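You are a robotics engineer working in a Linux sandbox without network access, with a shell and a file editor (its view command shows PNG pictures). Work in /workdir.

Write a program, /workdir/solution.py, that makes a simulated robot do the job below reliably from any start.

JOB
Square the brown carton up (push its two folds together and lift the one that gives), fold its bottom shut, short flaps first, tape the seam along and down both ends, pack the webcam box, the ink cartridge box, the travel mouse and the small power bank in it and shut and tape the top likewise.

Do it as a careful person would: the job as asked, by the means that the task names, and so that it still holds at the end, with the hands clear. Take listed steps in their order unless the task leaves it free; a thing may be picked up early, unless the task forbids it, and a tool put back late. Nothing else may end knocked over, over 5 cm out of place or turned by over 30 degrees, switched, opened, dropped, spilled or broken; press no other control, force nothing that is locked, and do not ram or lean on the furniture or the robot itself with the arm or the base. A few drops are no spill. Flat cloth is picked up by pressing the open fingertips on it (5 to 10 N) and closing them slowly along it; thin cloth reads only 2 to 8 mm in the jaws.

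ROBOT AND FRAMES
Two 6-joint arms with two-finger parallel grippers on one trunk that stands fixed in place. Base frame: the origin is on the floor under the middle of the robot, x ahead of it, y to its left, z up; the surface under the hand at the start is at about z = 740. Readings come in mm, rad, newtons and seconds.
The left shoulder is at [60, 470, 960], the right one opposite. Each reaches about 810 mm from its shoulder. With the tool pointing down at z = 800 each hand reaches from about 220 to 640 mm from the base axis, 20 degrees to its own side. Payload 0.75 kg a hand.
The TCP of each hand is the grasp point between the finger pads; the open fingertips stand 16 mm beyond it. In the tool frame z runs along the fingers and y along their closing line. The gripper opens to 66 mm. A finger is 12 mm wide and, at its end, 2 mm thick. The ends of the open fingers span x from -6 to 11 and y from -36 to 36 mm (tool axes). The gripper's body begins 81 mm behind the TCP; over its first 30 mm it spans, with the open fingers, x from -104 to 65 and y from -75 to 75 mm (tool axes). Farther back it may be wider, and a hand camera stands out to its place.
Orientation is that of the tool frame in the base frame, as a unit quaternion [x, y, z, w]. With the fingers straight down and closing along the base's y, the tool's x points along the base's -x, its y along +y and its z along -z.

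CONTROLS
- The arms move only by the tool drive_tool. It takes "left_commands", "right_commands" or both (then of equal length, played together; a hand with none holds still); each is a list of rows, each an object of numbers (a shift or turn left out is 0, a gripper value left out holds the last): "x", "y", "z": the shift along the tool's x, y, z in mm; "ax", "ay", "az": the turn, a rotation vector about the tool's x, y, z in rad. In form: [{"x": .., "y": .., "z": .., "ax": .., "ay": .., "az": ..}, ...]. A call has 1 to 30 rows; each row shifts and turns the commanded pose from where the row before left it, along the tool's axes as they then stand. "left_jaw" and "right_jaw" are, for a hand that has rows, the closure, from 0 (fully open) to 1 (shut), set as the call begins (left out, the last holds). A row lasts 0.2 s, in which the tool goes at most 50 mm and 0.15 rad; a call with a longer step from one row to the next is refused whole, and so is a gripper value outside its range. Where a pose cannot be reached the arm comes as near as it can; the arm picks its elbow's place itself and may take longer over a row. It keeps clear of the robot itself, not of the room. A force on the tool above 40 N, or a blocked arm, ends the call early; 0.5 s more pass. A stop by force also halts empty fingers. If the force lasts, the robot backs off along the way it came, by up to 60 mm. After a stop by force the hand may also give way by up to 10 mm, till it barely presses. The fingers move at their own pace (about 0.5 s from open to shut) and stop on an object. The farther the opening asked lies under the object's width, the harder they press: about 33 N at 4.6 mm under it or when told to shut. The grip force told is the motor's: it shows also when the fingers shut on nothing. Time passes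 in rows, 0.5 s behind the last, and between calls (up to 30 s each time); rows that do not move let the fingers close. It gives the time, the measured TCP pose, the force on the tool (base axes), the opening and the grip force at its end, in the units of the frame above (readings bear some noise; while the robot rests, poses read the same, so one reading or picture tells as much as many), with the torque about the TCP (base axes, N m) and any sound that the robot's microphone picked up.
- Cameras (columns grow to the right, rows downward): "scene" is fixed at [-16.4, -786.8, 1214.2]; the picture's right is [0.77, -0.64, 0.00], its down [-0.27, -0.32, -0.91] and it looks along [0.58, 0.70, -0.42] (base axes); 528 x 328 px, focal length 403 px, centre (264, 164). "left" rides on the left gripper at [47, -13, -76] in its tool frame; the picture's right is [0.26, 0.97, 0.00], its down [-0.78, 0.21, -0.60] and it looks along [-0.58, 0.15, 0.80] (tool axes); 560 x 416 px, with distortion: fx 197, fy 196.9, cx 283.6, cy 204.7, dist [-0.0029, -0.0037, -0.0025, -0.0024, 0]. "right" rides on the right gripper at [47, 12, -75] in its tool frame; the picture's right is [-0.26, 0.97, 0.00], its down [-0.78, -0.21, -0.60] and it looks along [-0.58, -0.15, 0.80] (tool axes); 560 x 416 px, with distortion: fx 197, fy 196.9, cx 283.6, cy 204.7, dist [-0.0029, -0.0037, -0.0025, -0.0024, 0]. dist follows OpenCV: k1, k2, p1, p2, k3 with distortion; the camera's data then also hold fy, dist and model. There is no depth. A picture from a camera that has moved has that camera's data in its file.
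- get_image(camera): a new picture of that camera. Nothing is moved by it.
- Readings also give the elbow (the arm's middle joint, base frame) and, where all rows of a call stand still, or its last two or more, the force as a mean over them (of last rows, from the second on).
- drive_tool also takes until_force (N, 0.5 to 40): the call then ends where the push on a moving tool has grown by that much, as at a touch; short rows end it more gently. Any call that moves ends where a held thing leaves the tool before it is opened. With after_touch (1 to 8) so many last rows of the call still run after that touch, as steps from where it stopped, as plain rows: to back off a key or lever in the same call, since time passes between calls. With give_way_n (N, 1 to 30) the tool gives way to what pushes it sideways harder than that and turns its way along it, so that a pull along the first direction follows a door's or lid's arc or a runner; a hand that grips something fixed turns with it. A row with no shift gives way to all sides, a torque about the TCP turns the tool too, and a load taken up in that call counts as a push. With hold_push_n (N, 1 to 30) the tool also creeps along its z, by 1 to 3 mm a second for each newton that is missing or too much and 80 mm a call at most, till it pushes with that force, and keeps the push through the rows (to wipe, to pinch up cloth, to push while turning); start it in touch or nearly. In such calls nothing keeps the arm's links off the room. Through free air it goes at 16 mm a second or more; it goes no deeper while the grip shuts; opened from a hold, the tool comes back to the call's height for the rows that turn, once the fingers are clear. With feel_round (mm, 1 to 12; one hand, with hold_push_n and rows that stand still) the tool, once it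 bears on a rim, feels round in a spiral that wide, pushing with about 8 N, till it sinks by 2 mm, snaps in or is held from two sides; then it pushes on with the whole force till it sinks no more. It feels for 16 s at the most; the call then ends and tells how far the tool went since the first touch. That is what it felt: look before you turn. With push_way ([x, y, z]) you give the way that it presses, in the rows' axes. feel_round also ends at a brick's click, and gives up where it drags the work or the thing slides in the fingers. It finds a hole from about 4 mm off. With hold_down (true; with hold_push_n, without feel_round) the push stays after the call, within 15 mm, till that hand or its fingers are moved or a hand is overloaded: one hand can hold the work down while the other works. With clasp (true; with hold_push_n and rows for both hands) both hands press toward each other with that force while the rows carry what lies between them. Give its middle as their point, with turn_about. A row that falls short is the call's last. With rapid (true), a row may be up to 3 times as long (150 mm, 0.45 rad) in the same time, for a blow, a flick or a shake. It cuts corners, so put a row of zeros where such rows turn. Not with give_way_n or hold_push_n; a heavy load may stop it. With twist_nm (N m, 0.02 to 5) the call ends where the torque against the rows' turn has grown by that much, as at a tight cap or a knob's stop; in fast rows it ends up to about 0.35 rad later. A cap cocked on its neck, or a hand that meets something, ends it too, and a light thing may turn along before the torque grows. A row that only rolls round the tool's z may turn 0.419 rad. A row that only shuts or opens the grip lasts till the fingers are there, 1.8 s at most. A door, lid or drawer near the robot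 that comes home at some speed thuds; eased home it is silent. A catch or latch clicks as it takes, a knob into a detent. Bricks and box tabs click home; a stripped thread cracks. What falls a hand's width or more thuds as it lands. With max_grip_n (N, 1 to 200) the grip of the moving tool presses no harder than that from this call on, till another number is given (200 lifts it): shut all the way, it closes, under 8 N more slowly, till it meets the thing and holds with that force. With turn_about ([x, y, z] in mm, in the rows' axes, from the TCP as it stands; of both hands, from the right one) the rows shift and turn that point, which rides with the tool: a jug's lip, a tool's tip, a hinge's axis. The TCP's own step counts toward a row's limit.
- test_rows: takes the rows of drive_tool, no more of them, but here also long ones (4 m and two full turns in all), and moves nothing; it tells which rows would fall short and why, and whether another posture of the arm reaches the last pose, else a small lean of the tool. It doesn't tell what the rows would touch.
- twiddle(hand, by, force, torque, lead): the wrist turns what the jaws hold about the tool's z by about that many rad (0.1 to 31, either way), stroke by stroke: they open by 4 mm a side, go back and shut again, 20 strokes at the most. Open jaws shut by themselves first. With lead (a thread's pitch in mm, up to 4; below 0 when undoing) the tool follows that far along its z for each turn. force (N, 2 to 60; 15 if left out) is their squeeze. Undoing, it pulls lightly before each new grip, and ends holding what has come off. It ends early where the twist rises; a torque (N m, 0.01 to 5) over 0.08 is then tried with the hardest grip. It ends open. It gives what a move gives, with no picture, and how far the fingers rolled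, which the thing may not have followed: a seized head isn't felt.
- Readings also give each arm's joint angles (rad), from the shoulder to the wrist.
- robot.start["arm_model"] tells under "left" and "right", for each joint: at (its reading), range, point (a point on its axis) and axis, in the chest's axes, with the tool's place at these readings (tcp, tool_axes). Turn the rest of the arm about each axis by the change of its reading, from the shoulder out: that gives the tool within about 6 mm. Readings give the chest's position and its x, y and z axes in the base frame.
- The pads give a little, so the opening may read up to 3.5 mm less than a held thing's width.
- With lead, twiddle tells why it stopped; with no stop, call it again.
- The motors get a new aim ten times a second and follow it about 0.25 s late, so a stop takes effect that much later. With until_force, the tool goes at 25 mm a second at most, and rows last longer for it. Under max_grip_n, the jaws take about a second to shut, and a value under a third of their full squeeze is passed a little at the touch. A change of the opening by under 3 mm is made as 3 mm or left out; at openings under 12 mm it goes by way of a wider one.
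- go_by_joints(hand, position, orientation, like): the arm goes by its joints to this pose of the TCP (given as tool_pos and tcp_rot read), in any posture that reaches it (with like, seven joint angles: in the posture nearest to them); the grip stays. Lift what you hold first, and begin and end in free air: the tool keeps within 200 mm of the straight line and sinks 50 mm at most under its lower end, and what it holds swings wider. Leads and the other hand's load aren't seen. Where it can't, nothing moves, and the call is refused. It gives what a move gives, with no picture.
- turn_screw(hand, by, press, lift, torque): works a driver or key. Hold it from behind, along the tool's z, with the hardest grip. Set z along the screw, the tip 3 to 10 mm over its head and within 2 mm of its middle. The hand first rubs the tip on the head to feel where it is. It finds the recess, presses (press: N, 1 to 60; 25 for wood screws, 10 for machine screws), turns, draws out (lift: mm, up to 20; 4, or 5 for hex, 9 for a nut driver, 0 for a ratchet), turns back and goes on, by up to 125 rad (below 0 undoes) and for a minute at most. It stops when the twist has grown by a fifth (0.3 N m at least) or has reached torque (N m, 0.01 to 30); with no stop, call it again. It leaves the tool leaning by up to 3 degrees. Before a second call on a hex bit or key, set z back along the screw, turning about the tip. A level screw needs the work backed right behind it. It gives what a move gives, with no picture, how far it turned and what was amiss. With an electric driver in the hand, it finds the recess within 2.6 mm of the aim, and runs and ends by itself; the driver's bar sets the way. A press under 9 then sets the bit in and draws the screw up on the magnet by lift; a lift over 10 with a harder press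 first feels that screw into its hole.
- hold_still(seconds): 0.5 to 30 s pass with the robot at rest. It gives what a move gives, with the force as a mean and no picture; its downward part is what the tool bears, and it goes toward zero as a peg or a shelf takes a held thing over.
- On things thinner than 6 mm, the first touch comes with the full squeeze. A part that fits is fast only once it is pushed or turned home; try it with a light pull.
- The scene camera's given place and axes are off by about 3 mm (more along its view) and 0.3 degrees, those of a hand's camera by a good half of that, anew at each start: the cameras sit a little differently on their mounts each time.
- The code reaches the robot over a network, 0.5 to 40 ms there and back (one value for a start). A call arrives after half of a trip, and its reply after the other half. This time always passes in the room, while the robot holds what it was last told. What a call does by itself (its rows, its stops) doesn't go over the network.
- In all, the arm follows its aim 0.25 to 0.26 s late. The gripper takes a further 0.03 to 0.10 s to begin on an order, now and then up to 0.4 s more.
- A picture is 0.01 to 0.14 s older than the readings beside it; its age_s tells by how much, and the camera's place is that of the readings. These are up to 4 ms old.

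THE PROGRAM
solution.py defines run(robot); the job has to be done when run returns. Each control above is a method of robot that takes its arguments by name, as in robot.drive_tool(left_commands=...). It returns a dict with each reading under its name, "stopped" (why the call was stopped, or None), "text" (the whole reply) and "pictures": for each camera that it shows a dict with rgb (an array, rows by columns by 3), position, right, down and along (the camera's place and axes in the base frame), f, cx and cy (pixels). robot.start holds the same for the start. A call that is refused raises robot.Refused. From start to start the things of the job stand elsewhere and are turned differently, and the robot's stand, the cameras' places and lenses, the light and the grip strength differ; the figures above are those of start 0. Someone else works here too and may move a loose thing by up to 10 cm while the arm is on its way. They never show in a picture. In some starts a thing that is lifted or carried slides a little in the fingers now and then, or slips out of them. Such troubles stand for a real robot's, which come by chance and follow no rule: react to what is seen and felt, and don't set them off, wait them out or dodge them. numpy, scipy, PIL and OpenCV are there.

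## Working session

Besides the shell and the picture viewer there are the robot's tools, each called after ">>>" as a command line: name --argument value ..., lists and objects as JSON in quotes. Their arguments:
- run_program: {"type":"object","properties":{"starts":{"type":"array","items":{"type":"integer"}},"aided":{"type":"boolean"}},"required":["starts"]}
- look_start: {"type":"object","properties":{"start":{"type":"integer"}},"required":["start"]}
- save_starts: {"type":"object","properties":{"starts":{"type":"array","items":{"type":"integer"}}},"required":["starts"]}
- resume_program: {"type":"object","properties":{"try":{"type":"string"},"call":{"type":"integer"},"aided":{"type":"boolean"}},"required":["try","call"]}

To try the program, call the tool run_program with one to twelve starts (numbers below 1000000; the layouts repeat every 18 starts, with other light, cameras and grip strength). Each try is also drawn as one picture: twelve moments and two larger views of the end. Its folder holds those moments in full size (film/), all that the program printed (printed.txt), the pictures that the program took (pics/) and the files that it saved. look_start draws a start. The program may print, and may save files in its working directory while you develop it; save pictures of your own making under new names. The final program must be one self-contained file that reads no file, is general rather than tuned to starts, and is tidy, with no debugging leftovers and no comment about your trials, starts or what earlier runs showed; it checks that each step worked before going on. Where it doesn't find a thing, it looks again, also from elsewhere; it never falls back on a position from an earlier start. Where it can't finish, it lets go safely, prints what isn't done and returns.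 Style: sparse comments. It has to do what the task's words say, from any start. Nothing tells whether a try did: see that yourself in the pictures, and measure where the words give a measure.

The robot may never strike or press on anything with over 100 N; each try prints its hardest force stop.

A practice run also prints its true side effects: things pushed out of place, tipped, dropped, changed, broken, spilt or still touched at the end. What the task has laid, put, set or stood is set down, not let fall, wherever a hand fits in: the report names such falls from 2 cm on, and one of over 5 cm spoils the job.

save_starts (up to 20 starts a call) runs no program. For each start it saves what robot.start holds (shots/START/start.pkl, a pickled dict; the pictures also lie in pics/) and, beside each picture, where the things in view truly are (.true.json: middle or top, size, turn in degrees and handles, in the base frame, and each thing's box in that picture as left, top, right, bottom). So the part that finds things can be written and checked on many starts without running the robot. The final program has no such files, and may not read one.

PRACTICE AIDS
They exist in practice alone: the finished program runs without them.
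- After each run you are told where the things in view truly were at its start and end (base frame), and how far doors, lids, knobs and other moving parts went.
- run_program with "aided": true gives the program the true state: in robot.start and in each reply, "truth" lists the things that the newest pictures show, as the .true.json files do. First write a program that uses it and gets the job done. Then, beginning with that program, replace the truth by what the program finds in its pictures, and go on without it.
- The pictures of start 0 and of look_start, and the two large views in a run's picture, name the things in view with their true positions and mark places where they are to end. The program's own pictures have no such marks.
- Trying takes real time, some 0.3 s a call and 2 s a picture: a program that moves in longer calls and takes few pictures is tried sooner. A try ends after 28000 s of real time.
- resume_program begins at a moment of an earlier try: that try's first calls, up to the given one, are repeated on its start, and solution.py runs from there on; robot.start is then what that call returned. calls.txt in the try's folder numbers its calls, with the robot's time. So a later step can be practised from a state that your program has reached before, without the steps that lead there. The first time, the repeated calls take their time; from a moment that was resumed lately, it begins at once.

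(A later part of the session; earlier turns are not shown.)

```bash
cd /workdir; cat src/p1_geometry.py src/p2_body.py
```

```text
"""Makes up a flat carton, tapes its bottom, packs four things into it and tapes its top."""
from contextlib import suppress
from dataclasses import dataclass, replace
from itertools import combinations, cycle, product

import cv2
import numpy as np
from scipy.spatial import ConvexHull
from scipy.spatial.transform import Rotation

EX, EY, EZ = np.eye(3)
HANDS = ('left', 'right')
TABLE = 740.0


class Setback(Exception):
    """A step went wrong and may be tried again."""


# ---------------------------------------------------------------- geometry
# Lengths are mm and angles degrees. A pose is a pair (position, rotation matrix).

def vec(*values):
    return np.array(values, float)


def norm(v):
    return float(np.linalg.norm(v))


def unit(v):
    return v / (np.linalg.norm(v, axis=-1, keepdims=True) + 1e-12)


def capped(v, length):
    return v * min(1, length / (norm(v) + 1e-12))


def sin(angle):
    return np.sin(np.radians(angle))


def cos(angle):
    return np.cos(np.radians(angle))


def wrap(angle, period=360):
    return (angle + period / 2) % period - period / 2


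def heading(v):
    return float(np.degrees(np.arctan2(v[1], v[0])))


def toward(azimuth):
    return vec(cos(azimuth), sin(azimuth), 0)


def rot(axis, angle=1.0):
    return cv2.Rodrigues(np.radians(np.asarray(axis, float) * angle))[0]


def turn_between(a, b):
    return np.degrees(Rotation.from_matrix(b @ a.T).as_rotvec())


def blend(a, b, share):
    return a[0] + share * (b[0] - a[0]), rot(turn_between(a[1], b[1]), share) @ a[1]


def moved(pose, shift):
    return pose[0] + shift, pose[1]


def placed(points, pose):
    return pose[0] + points @ pose[1].T


def joined(outer, inner):
    return placed(inner[0], outer), outer[1] @ inner[1]


def inverse(pose):
    return -pose[0] @ pose[1], pose[1].T


def frame(z, y):
    z = unit(z)
    y = unit(y - z * (y @ z))
    return np.c_[np.cross(y, z), y, z]


def tool(azimuth, lean=0, roll=0):
    """Fingers leaning from straight down toward the azimuth."""
    return rot(EZ, azimuth) @ rot(EY, 180 - lean) @ rot(EZ, roll)


TIP, FRONT_OF_TIP, BACK_OF_TIP = (3, 0, 16), (-4, 0, 16), (9, 0, 16)


def on(point, rotation, spot=TIP):
    """The pose that brings a spot of the tool to the point."""
    return point - rotation @ vec(*spot), rotation


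def corners(xs, ys, zs):
    return np.array(list(product(xs, ys, zs)), float)


def hand_parts(opening):
    """The gripper as convex lumps in the tool frame."""
    gap = opening / 2
    fingers = [np.r_[corners((-4, 10), (gap, gap + 2), (16,)), corners((-26, 26), (gap, gap + 26), (-43, -72))]
               * (1, side, 1) for side in (1, -1)]
    return fingers + [corners((-30, 30), (-75, 75), (-72, -98)), corners((40, 62), (-22, 22), (-72, -95)),
                      corners((-118, -70), (-21, 21), (-100, -143)), corners((-35, 35), (-35, 35), (-98, -220))]


HAND_POINTS = vec(*(a + share * (b - a) for part in hand_parts(66) for a, b in combinations(part, 2)
                    for share in (0, 0.33, 0.67, 1)))


def room(points, blocks):
    """How far the points keep from blocks, each a pose and half sizes."""
    return min([(np.abs(placed(points, inverse(pose))) - half).max(axis=1).min() for pose, half in blocks] + [999])


class Arm:
    LOW = vec(-172, -100, 30, -172, 4, -172)
    HIGH = vec(172, 68, 170, 172, 124, 172)
    STIFFNESS = vec(66, 280, 280, 70, 200, 10)
    UPPER, LOWER, HAND, CRANK = 305.9, 300.0, 200.0, 11.23

    def __init__(self, name):
        self.side = 1 if name == 'left' else -1
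        self.shoulder = vec(60, 470 * self.side, 960)
        self.offsets = np.zeros(6)
        self.mount = np.zeros(6)

    def chain(self, q):
        """Joint axes, points on them and the tool's pose."""
        upper = rot(EZ, -self.side * q[0])
        lower = upper @ rot(EY, q[1] + q[2])
        rolled = lower @ rot(EZ, -self.side * q[3])
        hand = rolled @ rot(EY, q[4]) @ rot(EZ, -self.side * q[5])
        elbow = self.shoulder + self.UPPER * upper @ rot(EY, q[1] + self.CRANK)[:, 2]
        wrist = elbow + self.LOWER * lower[:, 2]
        axes = [-self.side * EZ, upper[:, 1], upper[:, 1], -self.side * lower[:, 2], rolled[:, 1],
                -self.side * hand[:, 2]]
        points = [self.shoulder, self.shoulder, elbow, wrist, wrist, wrist]
        return np.array(axes), np.array(points), (wrist + self.HAND * hand[:, 2], hand)

    def pose(self, q):
        return self.chain(q)[2]

    def stretch(self, pose):
        return norm(pose[0] - self.HAND * pose[1][:, 2] - self.shoulder)

    def solve(self, pose):
        wrist = pose[0] - self.HAND * pose[1][:, 2] - self.shoulder
        bend = np.arccos(np.clip((wrist @ wrist - self.UPPER ** 2 - self.LOWER ** 2)
                                 / (2 * self.UPPER * self.LOWER), -1, 1))
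        slope = (np.arctan2(norm(wrist[:2]), wrist[2])
                 - np.arctan2(self.LOWER * np.sin(bend), self.UPPER + self.LOWER * np.cos(bend)))
        slope, bend = np.degrees([slope, bend])
        m = (rot(EZ, heading(wrist)) @ rot(EY, slope + bend)).T @ pose[1]
        return vec(-self.side * heading(wrist), slope - self.CRANK, bend + self.CRANK,
                   -self.side * heading(m[:, 2]), np.degrees(np.arccos(np.clip(m[2, 2], -1, 1))),
                   -self.side * heading((-m[2, 0], m[2, 1])))

    def allows(self, q):
        return bool((q > self.LOW).all() and (q < self.HIGH).all())

    def within_reach(self, pose):
        """The pose, drawn in a little if the arm would be overstretched."""
        for _ in range(20):
            q = self.solve(pose)
            if q[1] < self.HIGH[1] - 1 and q[2] > self.LOW[2] + 2:
                break
            pose = moved(pose, 2 * unit(self.shoulder - pose[0] + self.HAND * pose[1][:, 2]))
        return pose

    def ease(self, pose):
        """Above zero where the arm holds the pose well clear of its limits."""
        q = self.solve(pose)
        return min(575 - self.stretch(pose), 3 * (64 - q[1]), 2 * (160 - q[2]), 2 * (160 - abs(q[3])), 3 * (q[4] - 15),
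                   2 * (162 - abs(q[5])))

    def radial(self, point):
        return heading(point - self.shoulder)

    def touching(self, point):
        """Shut fingers on a point, as upright as the reach lets them be."""
        return max((on(point, tool(self.radial(point), lean), BACK_OF_TIP) for lean in range(15, 51, 5)),
                   key=lambda pose: min(15, self.ease(pose)))

    def gaze(self, target, distance, lean, azimuth=None):
        """The pose in which the hand's camera sees the target past the fingers."""
        azimuth = self.radial(target) if azimuth is None else azimuth
        poses = [on(target - (distance + farther) * tool(azimuth, lean + flatter + 7)[:, 2], tool(azimuth, lean + flatter),
                    (47, -13 * self.side, -76))
                 for farther, flatter in ((0, 0), (0, 8), (0, 16), (40, 24), (100, 26), (200, 30), (0, -12), (0, -24))]
        return max(poses, key=lambda pose: min(0, self.ease(pose)))

    def carry(self, pose, q, change):
        """Where something fixed to the tool gets to when the joints change."""
        before, after = self.pose(q), self.pose(q + change)
        turn = after[1] @ before[1].T
        return after[0] + turn @ (pose[0] - before[0]), turn @ pose[1]

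    def bearing(self, pose, force, point):
        """The command under which the soft arm, held at the pose, pushes on the point with the force."""
        q = self.solve(pose)
        axes, points, _ = self.chain(q)
        torques = np.cross(axes, point - points) @ force / 1000
        return self.carry(pose, q, np.degrees(torques / self.STIFFNESS))


# ---------------------------------------------------------------- moving

class Body:
    """Drives the arms to true poses and takes pictures."""

    SAG = vec(0, 0, 5)

    def __init__(self, robot):
        self.robot = robot
        self.reply = robot.start
        self.arms = {hand: Arm(hand) for hand in HANDS}
        self.scene_mount = np.zeros(6)
        self.gains = {camera: np.ones(3) for camera in HANDS + ('scene',)}
        self.aim = {hand: self.reading(hand) for hand in HANDS}
        self.goal = dict(self.aim)
        self.bias = {hand: (np.zeros(3), np.zeros(3)) for hand in HANDS}
        self.load = {hand: np.zeros((0, 3)) for hand in HANDS}
        self.obstacles = []
        self.heard = ''

    def reading(self, hand):
        return vec(*self.reply[hand + '_tool_pos']), Rotation.from_quat(self.reply[hand + '_tcp_rot']).as_matrix()

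    def joints(self, hand):
        return np.degrees(self.reply[hand + '_joint angles'])[[0, 1, 3, 4, 5, 6]]

    def opening(self, hand):
        return self.reply[hand + '_opening']

    def pose(self, hand):
        arm = self.arms[hand]
        return arm.carry(self.reading(hand), self.joints(hand), arm.offsets)

    def command_for(self, hand, pose):
        arm = self.arms[hand]
        position, rotation = arm.carry(pose, arm.solve(pose), -arm.offsets)
        return arm.within_reach((position + self.bias[hand][0], rot(self.bias[hand][1]) @ rotation))

    def play(self, tracks, rest=0, **options):
        """Sends the hands along lists of commanded poses, one row for each."""
        rows = {}
        for hand, track in tracks.items():
            steps = [np.r_[a[1].T @ (b[0] - a[0]), np.radians(a[1].T @ turn_between(a[1], b[1]))]
                     for a, b in zip([self.aim[hand]] + track, track)] + [np.zeros(6)] * rest
            rows[hand] = [dict(zip(('x', 'y', 'z', 'ax', 'ay', 'az'), map(float, step))) for step in steps]
        for first in range(0, max(map(len, rows.values())), 30):
            self.reply = self.robot.drive_tool(**{hand + '_commands': rows[hand][first:first + 30] for hand in rows},
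                                               **options)
            self.heard += ' '.join(line for line in self.reply['text'].splitlines() if 'heard' in line)
            if self.reply['stopped'] or 'out of reach' in self.reply['text']:
                for hand in tracks:
                    self.aim[hand], self.goal[hand] = self.reading(hand), self.pose(hand)
                raise Setback(self.reply['stopped'] or 'a pose was out of reach')
            self.aim.update({hand: track[:first + 30][-1] for hand, track in tracks.items() if track})

    def go(self, step=30, rest=0, **ways):
        """Moves hands along straight lines through poses; further arguments go to the drive."""
        paths = {hand: ways.pop(hand) for hand in HANDS if hand in ways}
        paths = {hand: path if isinstance(path, list) else [path] for hand, path in paths.items()}
        tracks = {hand: [self.aim[hand]] for hand in paths}
        for poses in zip(*paths.values()):
            legs = {hand: (tracks[hand][-1], self.command_for(hand, pose)) for hand, pose in zip(paths, poses)}
            count = max(max(norm(b[0] - a[0]) / step, norm(turn_between(a[1], b[1])) / 7) for a, b in legs.values())
            done = 0
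            while done < 0.9999:
                share = min(1 / np.ceil(count + 1e-6), 1 - done)
                for _ in range(4):
                    ahead = {hand: blend(*legs[hand], done + share) for hand in legs}
                    swing = max(np.abs(wrap(self.arms[hand].solve(ahead[hand])
                                            - self.arms[hand].solve(tracks[hand][-1]))).max() for hand in legs)
                    if swing < 11:
                        break
                    share /= 2
                else:
                    share *= 2
                done += share
                for hand in legs:
                    tracks[hand].append(ahead[hand])
        self.play({hand: track[1:] for hand, track in tracks.items()}, rest, **ways)
        self.goal.update({hand: path[-1] for hand, path in paths.items()})

    def settle(self, *hands, within=2.5):
        """Takes up what the soft joints leave of the way."""
        for _ in range(2):
            off = []
            for hand in hands:
                (position, rotation), goal = self.pose(hand), self.goal[hand]
                if within < norm(goal[0] - position) < 45:
                    shift, turn = self.bias[hand]
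                    self.bias[hand] = shift + goal[0] - position, turn + turn_between(rotation, goal[1])
                    off.append(hand)
            if off:
                self.go(rest=1, **{hand: self.goal[hand] for hand in off})

    def lift(self, height, *hands):
        self.go(step=25, **{hand: moved(self.pose(hand), height * EZ) for hand in hands})

    def clearance(self, hand, pose):
        points = placed(np.r_[HAND_POINTS, self.load[hand]], pose)
        return min(points[:, 2].min() - TABLE - 55, room(points, self.obstacles))

    def swing(self, hand, pose):
        """A way by the joints, arched as far as it takes to keep clear."""
        arm = self.arms[hand]
        start, end = arm.solve(self.aim[hand]), arm.solve(self.command_for(hand, pose))
        if not arm.allows(end):
            raise Setback('a pose is out of reach')
        shares = np.linspace(0, 1, 25)[:, None]
        needed = min(35, *(self.clearance(hand, arm.pose(q)) - 2 for q in (start, end)))
        best = None
        for arch in (0, 6, 12, 20, 30):
            way = start + shares * (end - start) - arch * np.sin(np.pi * shares) ** 0.7 * vec(0, 1, 0, 0, 0, 0)
            gap = min(self.clearance(hand, arm.pose(q)) for q in way)
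            if best is None or gap > best[0]:
                best = gap, way
            if gap >= needed:
                break
        return best[1]

    def travel(self, step=38, rest=2, **ways):
        """Takes hands through free air to poses."""
        poses = {hand: ways.pop(hand) for hand in HANDS if hand in ways}
        routes, count = {}, 1
        for hand, pose in poses.items():
            self.bias[hand] = self.SAG, np.zeros(3)
            way = self.swing(hand, pose)
            stops = [self.arms[hand].pose(q) for q in way]
            costs = np.cumsum([0] + [max(norm(b[0] - a[0]) / step, norm(turn_between(a[1], b[1])) / 7.5,
                                         np.abs(change).max() / 10, 1e-6)
                                     for a, b, change in zip(stops, stops[1:], np.diff(way, axis=0))])
            routes[hand] = way, costs / costs[-1]
            count = max(count, int(costs[-1]) + 2)
        shares = np.linspace(0, 1, count + 1)[1:]
        self.play({hand: [self.arms[hand].pose(vec(*(np.interp(share, costs, joint) for joint in way.T)))
                          for share in shares] for hand, (way, costs) in routes.items()}, rest, **ways)
        self.goal.update(poses)

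    def grip(self, hand, width, force=200):
        self.play({hand: []}, 6 if width == 0 else 3, max_grip_n=force, **{hand + '_jaw': 1 - width / 66})

    def wait(self, seconds):
        self.reply = self.robot.hold_still(seconds=seconds)

    def look(self, *cameras):
        return [View(self, camera, self.robot.get_image(camera=camera)['pictures'][camera]) for camera in cameras]
```

```bash
cd /workdir; cat src/p3_views.py src/p4_shapes.py
```

```text
# ---------------------------------------------------------------- pictures

class View:
    """A picture without distortion, with its camera's calibrated pose."""

    def __init__(self, body, camera, picture):
        self.camera = camera
        self.focal = vec(picture['f'], picture.get('fy', picture['f']))
        self.centre = vec(picture['cx'], picture['cy']) - 0.5
        lens = np.r_[np.c_[np.diag(self.focal), self.centre], [EZ]]
        self.rgb = cv2.undistort(np.maximum(picture['rgb'], 1), lens, vec(*picture.get('dist', [0] * 5)))
        self.given = vec(*picture['position']), frame(vec(*picture['along']), vec(*picture['down']))
        self.joints = {hand: body.joints(hand) for hand in HANDS}
        self.openings = {hand: body.opening(hand) for hand in HANDS}
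        self.gain = body.gains[camera]
        self.place(body)
        self.clear = self.unhidden(body)
        self.blurred = {}

    def place(self, body):
        pose, mount = self.given, body.scene_mount
        if self.camera in HANDS:
            arm = body.arms[self.camera]
            pose, mount = arm.carry(pose, self.joints[self.camera], arm.offsets), arm.mount
        self.position, self.axes = pose[0] + pose[1] @ mount[:3], pose[1] @ rot(mount[3:])

    def project(self, points):
        local = (points - self.position) @ self.axes
        depth = local[..., 2:]
        return np.where(depth > 5, self.centre + self.focal * local[..., :2] / np.maximum(depth, 5), -1e4)

    def rays(self, pixels):
        flat = (pixels - self.centre) / self.focal
        return unit(np.c_[flat, np.ones(len(flat))] @ self.axes.T)

    def outline(self, points):
        """The outline of a convex lump, cut off in front of the camera."""
        depth = (points - self.position) @ self.axes[:, 2] - 10
        cuts = [a + (b - a) * da / (da - db) for (a, da), (b, db) in combinations(zip(points, depth), 2)
                if da * db < 0] if depth.min() < 0 else []
        points = np.array(list(points[depth > 0]) + cuts)
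        return cv2.convexHull(self.project(points).round().astype(np.int32)) if len(points) else None

    def unhidden(self, body):
        hidden = (self.rgb.max(axis=2) == 0).astype(np.uint8)
        for hand, arm in body.arms.items():
            _, points, pose = arm.chain(self.joints[hand] + arm.offsets)
            parts = [placed(part, pose) for part in hand_parts(self.openings[hand])]
            if hand == self.camera:
                parts = parts[:2]
            else:
                link = corners((-32, 32), (-32, 32), (-32, 32))
                parts += [np.r_[points[1] + link, points[2] + link], np.r_[points[2] + link, points[3] + link]]
            for outline in map(self.outline, parts):
                if outline is not None:
                    cv2.fillConvexPoly(hidden, outline, 1)
        hidden[[0, -1]] = hidden[:, [0, -1]] = 1
        return cv2.dilate(hidden, np.ones((7, 7), np.uint8)) == 0

    def read(self, image, points):
        """The values of an image of this view at a table of points."""
        return cv2.remap(image.astype(np.float32, copy=False), self.project(points).astype(np.float32), None,
                         cv2.INTER_LINEAR)

    def shades(self):
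        return np.log(cv2.GaussianBlur(self.rgb * self.gain, None, 0.8) + 6).astype(np.float32)

    def edges(self, blur):
        """Thin edges as vectors at twice their normal's angle, spread over some pixels."""
        if not self.blurred:
            channels = self.shades() @ vec((0.3, 0.5, 0.2), (1.5, 0, -1.5), (1, -2, 1)).T
            dy, dx = np.gradient(channels, axis=(0, 1))
            field = ((dx + 1j * dy) ** 2).sum(axis=2)
            power, across = np.abs(field).astype(np.float32), np.exp(0.5j * np.angle(field))
            grid = np.dstack(np.meshgrid(*map(np.arange, power.shape[::-1])))
            beside = [cv2.remap(power, (grid + side * np.dstack([across.real, across.imag])).astype(np.float32), None,
                                cv2.INTER_LINEAR) for side in (1, -1)]
            field *= self.clear * (power >= np.maximum(*beside)) / (power + 0.022 ** 2)
            self.blurred[0] = np.dstack([field.real, field.imag]).astype(np.float32)
        if blur not in self.blurred:
            self.blurred[blur] = cv2.GaussianBlur(self.blurred[0], None, blur) * np.float32(2.5 * blur)
        return self.blurred[blur]


def matches(views):
    """Pixels of pairs of views that show the same spot."""
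    sift, found = cv2.SIFT_create(2500, 4, 0.012), []
    for view in views:
        grey = cv2.resize(cv2.cvtColor(view.rgb, cv2.COLOR_RGB2GRAY), None, fx=2, fy=2, interpolation=cv2.INTER_CUBIC)
        keys, marks = sift.detectAndCompute(grey, cv2.resize(view.clear.astype(np.uint8), None, fx=2, fy=2))
        if len(keys) > 20:
            pixels = np.array([key.pt for key in keys]) / 2 - 0.375
            found.append((view, pixels, np.sqrt(marks / marks.sum(axis=1, keepdims=True))))
    pairs = []
    for (a, pixels_a, marks_a), (b, pixels_b, marks_b) in combinations(found, 2):
        unlike = 2 - 2 * marks_a @ marks_b.T
        nearest = np.partition(unlike, 1, axis=1)
        good = nearest[:, 0] < 0.55 * nearest[:, 1]
        pa, pb = pixels_a[good], pixels_b[unlike.argmin(axis=1)[good]]
        good = np.abs(parallax_error(a, b, pa, pb)) < 30
        if good.sum() >= 12:
            pa, pb = pa[good], pb[good]
            good = cv2.findEssentialMat((pa - a.centre) / a.focal, (pb - b.centre) / b.focal, np.eye(3), cv2.RANSAC,
                                        0.999, 0.005)[1]
            if good is not None and good.sum() >= 10:
                good = np.flatnonzero(good)
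                good = good[::len(good) // 80 + 1]
                pairs.append((a, b, pa[good], pb[good]))
    return pairs


def parallax_error(a, b, pixels_a, pixels_b):
    """By how many pixels the rays of two views miss each other."""
    base, rays_a, rays_b = unit(a.position - b.position), a.rays(pixels_a), b.rays(pixels_b)
    normal = np.cross(base, rays_a)
    return 200 * (normal * rays_b).sum(axis=1) / np.sqrt((normal ** 2 + np.cross(base, rays_b) ** 2).sum(axis=1) + 1e-4)


def calibrate(body, views):
    """Finds the joint offsets and camera mounts under which all views agree."""
    spread = np.r_[np.tile([1, 0.6, 0.6, 2.5, 1, 2.5, 2, 2, 4, 0.2, 0.2, 0.2], 2), 3, 3, 6, 0.3, 0.3, 0.3]
    pairs = matches(views)
    if sum(len(pair[2]) for pair in pairs) < 200:
        raise Setback('too little is seen twice')

    def errors(x):
        left, right = body.arms.values()
        left.offsets, left.mount, right.offsets, right.mount, body.scene_mount = (x * spread).reshape(5, 6)
        for view in views:
            view.place(body)
        return np.concatenate([parallax_error(*pair) for pair in pairs])

    x = np.zeros(len(spread))
    for scale in np.r_[np.geomspace(8, 0.4, 14), [0.4] * 4]:
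        error = errors(x)
        slope = np.array([(errors(x + 0.01 * step) - error) / 0.01 for step in np.eye(len(x))]).T
        weighted = slope.T / (1 + (error / scale) ** 2) / (4 * scale ** 2)
        x -= np.linalg.solve(weighted @ slope + np.eye(len(x)), weighted @ error + x)
    return float(np.median(np.abs(errors(x))))


# ---------------------------------------------------------------- shapes and their fitting

class Lump:
    """A convex solid."""

    def __init__(self, points):
        hull = ConvexHull(points)
        face, corner = np.nonzero(hull.neighbors > np.arange(len(hull.neighbors))[:, None])
        self.points, self.planes, self.sides = points, hull.equations, (face, hull.neighbors[face, corner])
        self.ends = points[hull.simplices[face[:, None], (corner[:, None] + [1, 2]) % 3]]
        self.sharp = (self.planes[self.sides[0], :3] * self.planes[self.sides[1], :3]).sum(axis=1) < 0.5

    def lines(self, eye):
        facing = self.planes @ np.r_[eye, 1] > 0
        a, b = facing[self.sides[0]], facing[self.sides[1]]
        return self.ends[(a != b) | (a & self.sharp)]

    def hides(self, points, eye):
        height = points @ self.planes[:, :3].T + self.planes[:, 3] + 0.2
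        slope = (eye - points) @ self.planes[:, :3].T
        crossing = -height / np.where(np.abs(slope) < 1e-9, 1e-9, slope)
        return np.where(slope < 0, crossing, 0.008).max(axis=1) < np.where(slope < 0, 1, crossing).min(axis=1)


def sheet(*quad):
    quad = vec(*quad)
    half = 0.5 * unit(np.cross(quad[1] - quad[0], quad[3] - quad[0]))
    return Lump(np.r_[quad + half, quad - half])


def drum(x, y, radius, heights):
    return Lump(vec(*(vec(x, y, z) + radius * toward(angle) for z in heights for angle in range(0, 360, 12))))


def trace(view, lumps, pose, screens=()):
    """Points on the edges that the view would see, and the vectors that its edge field should have there."""
    eye = (view.position - pose[0]) @ pose[1]
    lines = np.concatenate([lump.lines(eye) for lump in lumps])
    pixels = view.project(placed(lines, pose))
    run = (pixels[:, 1] - pixels[:, 0]) @ [1, 1j]
    length = np.where((np.abs(pixels) < 2000).all(axis=(1, 2)), np.abs(run), 0)
    marks, reach = np.arange(0, length.sum(), 2.5), np.cumsum(length)
    line = np.searchsorted(reach, marks, 'right').clip(0, len(lines) - 1)
    share = ((reach[line] - marks) / length[line])[:, None]
    points = share * lines[line, 0] + (1 - share) * lines[line, 1]
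    for lump in list(lumps) + list(screens):
        seen = ~lump.hides(points, eye)
        points, line = points[seen], line[seen]
    points = placed(points, pose)
    pixels = view.project(points).round().astype(int)
    kept = np.flatnonzero((pixels >= 0).all(axis=1) & (pixels < view.clear.shape[::-1]).all(axis=1))
    kept = kept[view.clear[pixels[kept, 1], pixels[kept, 0]]]
    kept = kept[np.unique(pixels[kept] // 3 @ [1, 1000], return_index=True)[1]]
    normal = -(run[line[kept]] / length[line[kept]]) ** 2
    return points[kept], np.c_[normal.real, normal.imag]


def support(views, lumps, pose, moves=np.zeros((1, 6)), grain=2.0, screens=()):
    """How well the edges show after each move (shift and turn), and how many points tell."""
    turns = Rotation.from_rotvec(moves[:, 3:], degrees=True).as_matrix()
    total, count = np.zeros(len(moves)), 0
    for view in views:
        points, normals = trace(view, lumps, pose, screens)
        if len(points) < 5:
            continue
        every = len(points) * len(moves) // 150000 + 1
        blur = np.clip(grain * view.focal[0] / norm(points.mean(axis=0) - view.position), 1.1, 8)
        tried = (points[::every] - pose[0]) @ turns.transpose(0, 2, 1) + (pose[0] + moves[:, None, :3])
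        field = view.read(view.edges(1.1 * 1.5 ** np.round(np.log(blur / 1.1) / np.log(1.5))), tried)
        total += len(points) * (field * normals[::every]).sum(axis=2).clip(-0.3, 0.9).mean(axis=1)
        count += len(points)
    return total / (count + 10), count


def fit(views, lumps, pose, freedom, screens=()):
    """Moves the shape within its freedom (rows of greatest shift and turn) to where its edges show best."""
    size = np.concatenate([lump.points for lump in lumps]).std(axis=0).max()
    reach = np.linalg.norm(freedom * np.repeat([1, np.radians(1.5 * size)], 3), axis=1)
    dice = np.random.default_rng(0)

    def best(pose, grain, span, number):
        shares = np.minimum(1, span / reach)
        count = int(np.clip(np.prod(np.maximum(1, 2.4 * shares * reach / grain)), 250, 25000))
        moves = np.r_[np.zeros((1, len(reach))), dice.uniform(-1, 1, (count, len(reach)))] * shares
        scores = support(views, lumps, pose, moves @ freedom, grain, screens)[0]
        for _ in range(number):
            move = moves[scores.argmax()]
            scores[(np.abs(moves - move) * reach).max(axis=1) < 2.5 * grain] = -1
            move = move @ freedom
            yield pose[0] + move[:3], rot(move[3:]) @ pose[1]

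    coarse, found = np.clip(reach.max() / 5, 2.5, 9), []
    for guess in best(pose, coarse, reach.max(), 1 + int(min(reach.max() / 12, 5))):
        for grain, span in ((0.6 * coarse, 1.5 * coarse), (2, coarse), (1, 2.5)):
            guess = next(best(guess, grain, span, 1))
        found.append((guess, support(views, lumps, guess, screens=screens)[0][0]))
    return max(found, key=lambda result: result[1])


def sliding(shift, turn):
    return np.diag(vec(shift, shift, 0, 0, 0, turn))[[0, 1, 5]]


@dataclass(frozen=True)
class Carton:
    """The tube's axis is z. Flaps are in the order -x, +x, +y, -y; those at +z are the upper ones."""
    pose: tuple
    shear: float = 90
    upper: tuple = (0, 0, 0, 0)
    lower: tuple = (0, 0, 0, 0)

    @classmethod
    def lying(cls, spot, yaw, shear=90, **flaps):
        """On the table with its +y wall, whose middle is at the spot."""
        along = toward(yaw)
        centre = vec(*spot[:2], TABLE + 3.7 + 75 * sin(shear)) + 75 * cos(shear) * along
        return cls((centre, np.c_[along, -EZ, np.cross(EZ, along)]), shear, **flaps)

    @classmethod
    def standing(cls, spot, yaw, taped):
        return cls((vec(*spot[:2], TABLE + (52.4 if taped else 126.5)), rot(EZ, yaw)), 90 if taped else 96,
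                   lower=(90 * taped,) * 4)

    @property
    def yaw(self):
        return heading(self.pose[1][:, 0])

    @property
    def upright(self):
        return self.pose[1][2, 2] > 0.5

    @property
    def spot(self):
        return vec(*(self.pose[0] - 75 * cos(self.shear) * self.pose[1][:, 0])[:2], TABLE)

    def rim(self, x, y, z=0):
        """A point, measured from the middle of the upper rim."""
        return placed(vec(x, y, 50.5 + z), self.pose)

    def flap_way(self, index, angle):
        """The direction from the hinge of an upper flap to its edge, when it is folded in by the angle."""
        return self.pose[1] @ (cos(angle) * EZ + sin(angle) * (EX, -EX, -EY, EY)[index])

    def on_flap(self, index, angle, out, along=0, off=0):
        """A point that far out on an upper flap at this angle, and off its outer face."""
        hinge = ((-111, along, -3.5), (111, along, -3.5), (along, 76), (along, -76))[index]
        return self.rim(*hinge) + out * self.flap_way(index, angle) + off * self.flap_way(index, angle - 90)

    def sheared(self, shear):
        if self.upright:
            return replace(self, shear=shear)
        return self.lying(self.spot, self.yaw, shear, upper=self.upper, lower=self.lower)

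    def folded(self, index, angle):
        return replace(self, upper=self.upper[:index] + (angle,) + self.upper[index + 1:])

    def shape(self):
        lean, half = 75 * cos(self.shear), 75 * sin(self.shear) + 2
        posts = vec((-111 + lean, -half, 0), (-111 - lean, half, 0), (111 - lean, half, 0), (111 + lean, -half, 0))
        walls = [(posts[i], posts[(i + 1) % 4], height) for i, height in ((0, 47), (2, 47), (1, 50.5), (3, 50.5))]
        lumps = [sheet(a - height * EZ, b - height * EZ, b + height * EZ, a + height * EZ) for a, b, height in walls]
        for end, angles in ((EZ, self.upper), (-EZ, self.lower)):
            for (a, b, height), angle in zip(walls, angles):
                along = unit(b - a)
                out = 75.5 * (cos(angle) * end + sin(angle) * np.cross(along, EZ))
                a, b = a + 3 * along + height * end, b - 3 * along + height * end
                lumps.append(sheet(a, b, b + out, a + out))
        return lumps

    def block(self):
        points = np.concatenate([lump.points for lump in self.shape()])
        low, high = points.min(axis=0), points.max(axis=0)
        return (placed((low + high) / 2, self.pose), self.pose[1]), (high - low) / 2

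    def evidence(self, views, grain=2.0):
        quality, count = support(views, self.shape(), self.pose, grain=grain)
        return (quality[0] - 0.15) * count

    def fitted(self, views, shift, turn):
        pose, quality = fit(views, self.shape(), self.pose, sliding(shift, turn))
        return replace(self, pose=pose), quality

    def with_flaps_seen(self, views, indices, angles):
        carton = self
        for index in indices:
            carton = max((carton.folded(index, angle) for angle in angles), key=lambda c: c.evidence(views, 4))
            carton = max((carton.folded(index, carton.upper[index] + change) for change in range(-4, 5, 2)),
                         key=lambda c: c.evidence(views))
        return carton


@dataclass(frozen=True)
class Item:
    """Its pose is that of the middle of its foot; x runs along its length."""
    name: str
    colour: str
    size: tuple
    bite: float
    rounded: bool = False
    pose: tuple = None

    def shape(self):
        length, width, height = self.size
        if not self.rounded:
            return [Lump(corners((-length / 2, length / 2), (-width / 2, width / 2), (0, height)))]
        return [Lump(vec(*(13 * EZ + (cos(rise) * toward(angle) + sin(rise) * EZ)
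                           * (length / 2, width / 2, height - 13 if rise > 0 else 13)
                           for rise in (-50, -20, 0, 20, 40, 60, 80) for angle in range(0, 360, 15))))]

    def block(self):
        return moved(self.pose, self.size[2] / 2 * EZ), vec(*self.size) / 2

    def grip(self, pitch, turn):
        """The hand's pose on it, leaning along its length."""
        yaw = heading(self.pose[1][:, 0]) + turn
        return on(self.pose[0] + 0.6 * pitch * toward(yaw) + (self.size[2] - self.bite) * EZ, tool(yaw, pitch))


ITEMS = (Item('ink cartridge box', 'purple', (90, 36, 48), 19), Item('webcam box', 'green', (85, 52, 50), 21),
         Item('travel mouse', 'red', (94, 55, 33), 26, True), Item('small power bank', 'white', (98, 44, 23), 17))
ROLLER, HUB = vec(236.5, -33, 0), vec(130, 28, 0)
GUN = [Lump(corners((-55, 75), (-9.5, 9.5), (-15, 15))), drum(*HUB[:2], 52, (-24, 24)), drum(*HUB[:2], 36, (-25, 25)),
       drum(*ROLLER[:2], 12, (-26, 26))]


# ---------------------------------------------------------------- finding things

WOOD = vec(165, 128, 83)


def coloured(shades, colour):
    red, green, blue = np.moveaxis(shades, -1, 0)
    return {'green': lambda: (green - red > 0.12) & (green - blue > 0.02),
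            'purple': lambda: (blue - green > 0.12) & (red - green > 0.03),
            'red': lambda: (red - green > 0.65) & (green - blue < 0.35),
            'blue': lambda: (blue - red > 0.3) & (green > red),
            'orange': lambda: (red - green > 0.36) & (green - blue > 0.52),
            'white': lambda: (np.abs(red - blue - 0.1) < 0.2) & (np.abs(red - green) < 0.18) & (green > 4.6),
            'wood': lambda: (np.abs(red - blue - 0.65) < 0.22) & (np.abs(red - green - 0.24) < 0.1) & (green > 4.2)}[colour]()


class Plan:
    """The table from above, as a grid."""

    CELL = 4.0

    def __init__(self, xs=(140, 860), ys=(-900, 640)):
        self.x, self.y = np.arange(*xs, self.CELL), np.arange(*ys, self.CELL)
        self.points = np.stack(np.meshgrid(self.x, self.y, [TABLE], indexing='ij'), axis=-1)[:, :, 0]

    def paint(self, views, image_of, height=0):
        """The mean of what the views show at a height over the table; steep, near views count most."""
        total, weights = 0, 1e-9
        for view in views:
            points = self.points + height * EZ
            rays = view.position - points
            weight = (rays[..., 2] ** 2 * view.focal[0] / (rays ** 2).sum(axis=2) ** 1.5) ** 2
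            weight = weight * (view.read(view.clear, points) > 0.99)
            total, weights = total + weight * view.read(image_of(view), points), weights + weight
        return total / (weights + 2e-4)

    def share(self, views, colour, height=0):
        return self.paint(views, lambda view: coloured(view.shades(), colour), height)

    def spots(self, views, colour, height, radius, allowed=True):
        """Middles of patches of a colour, the plainest first."""
        share = self.share(views, colour, height)
        strength = allowed * (cv2.GaussianBlur(share, None, 0.5 * radius / self.CELL)
                              - cv2.GaussianBlur(share, None, 2.5 * radius / self.CELL))
        for _ in range(3):
            spot, value = self.points.reshape(-1, 3)[strength.argmax()], strength.max()
            if value > 0.06:
                yield spot, value
            strength[np.linalg.norm(self.points - spot, axis=2) < 2.5 * radius] = 0


def balance(body, views):
    """Sets the cameras' gains so that the table has the same colour in all of them."""
    patch = corners(range(330, 560, 10), range(-560, 100, 10), (TABLE,))[None]
    for camera, gain in body.gains.items():
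        colours = np.concatenate([view.read(view.rgb, patch)[view.read(view.clear, patch) > 0.99]
                                  for view in views if view.camera == camera] + [WOOD[None]])
        colours = colours[np.abs(np.log((colours[:, 0] + 1) / (colours[:, 2] + 1)) - 0.68) < 0.25]
        gain[:] = WOOD / np.median(colours[colours[:, 0] >= np.median(colours[:, 0])], axis=0)


def sharpest(views, point, number):
    """The views that have the point and its surroundings largest."""
    ring = point + corners((-60, 0, 60), (-60, 0, 60), (0,))[None]
    return sorted(views, key=lambda view: -view.read(view.clear, ring).mean() * view.focal[0]
                  * (view.position - point)[2] / norm(view.position - point) ** 2)[:number]


def find_item(views, item, plan, allowed, sure=0.25):
    """The item where its colour and its edges are seen, or None."""
    shape, found = item.shape(), [(0, None)]
    for spot, strength in plan.spots(views, item.colour, 0.8 * item.size[2], 24, allowed):
        near = sharpest(views, spot, 5)
        poses = [(spot, rot(EZ, yaw)) for yaw in range(0, 180, 15)]
        shifts = np.c_[corners(range(-16, 17, 4), range(-16, 17, 4), (0,)), np.zeros((81, 3))]
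        poses.sort(key=lambda pose: -support(near, shape, pose, shifts, 4)[0].max())
        for pose in poses[:2]:
            pose, quality = fit(near, shape, pose, sliding(18, 14))
            found.append((quality * strength ** 0.5 * (quality > sure), replace(item, pose=pose)))
    return max(found, key=lambda result: result[0])[1]


def find_outline(views, item, plan, allowed):
    """The item by its edges alone, for white on white."""
    shape, spots, guesses = item.shape(), plan.points[allowed], []
    tiles = np.round(spots[:, :2] / 100)
    for tile in np.unique(tiles, axis=0):
        inside = spots[(tiles == tile).all(axis=1)]
        middle = inside.mean(axis=0)
        for yaw in range(0, 180, 9):
            scores = support(views, shape, (middle, rot(EZ, yaw)), np.c_[inside - middle, 0 * inside], 3)[0]
            guesses.append((scores.max(), (inside[scores.argmax()], rot(EZ, yaw))))
    guesses.sort(key=lambda guess: -guess[0])
    pose, quality = max((fit(views, shape, pose, sliding(8, 7)) for _, pose in guesses[:8]), key=lambda found: found[1])
    return replace(item, pose=pose) if quality > 0.44 else None


def find_flat_carton(views):
    found = []
    for x in (310, 410, 510):
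        near = sharpest(views, vec(x, -230, TABLE), 6)
        for yaw in range(-130, -49, 20):
            carton = Carton.lying((x, -170), yaw, 2)
            found.append(Carton(fit(near, carton.shape(), carton.pose, sliding(1, 12) * (60, 230, 0, 0, 0, 1))[0], 2))
    carton = max(found, key=lambda carton: carton.evidence(views, 3))
    carton, quality = carton.fitted(sharpest(views, carton.pose[0], 8), 8, 3)
    return carton if quality > 0.25 else None


def find_gun(views, plan):
    found = [(None, 0.25)]
    for spot, _ in plan.spots(views, 'blue', 54, 30, plan.points[..., 1] < -200):
        near = sharpest(views, spot, 6)
        poses = [(spot + 29 * EZ - rot(EZ, yaw) @ HUB, rot(EZ, yaw)) for yaw in range(-70, 71, 4)]
        pose = max(poses, key=lambda pose: support(near, GUN, pose, grain=6)[0][0])
        found.append(fit(near, GUN, pose, sliding(15, 6)))
    return max(found, key=lambda result: result[1])[0]


def map_table(views, plan):
    """The wooden top's front edge and left edge, and the cells that show a bare top."""
    wood, white = plan.share(views, 'wood') > 0.5, plan.share(views, 'white') > 0.5
    front = plan.x[np.argmax(wood[:, (plan.y > -700) & (plan.y < 100)].mean(axis=1) > 0.6)]
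    deep = (plan.x > front) & (plan.x < front + 450)
    left = plan.y[np.flatnonzero(wood[deep].mean(axis=0) > 0.3)[-1]]
    x, y = plan.points[..., 0], plan.points[..., 1]
    return front, left, (x > front) & ((wood & (y < left)) | (white & (y > left + 15)))
```

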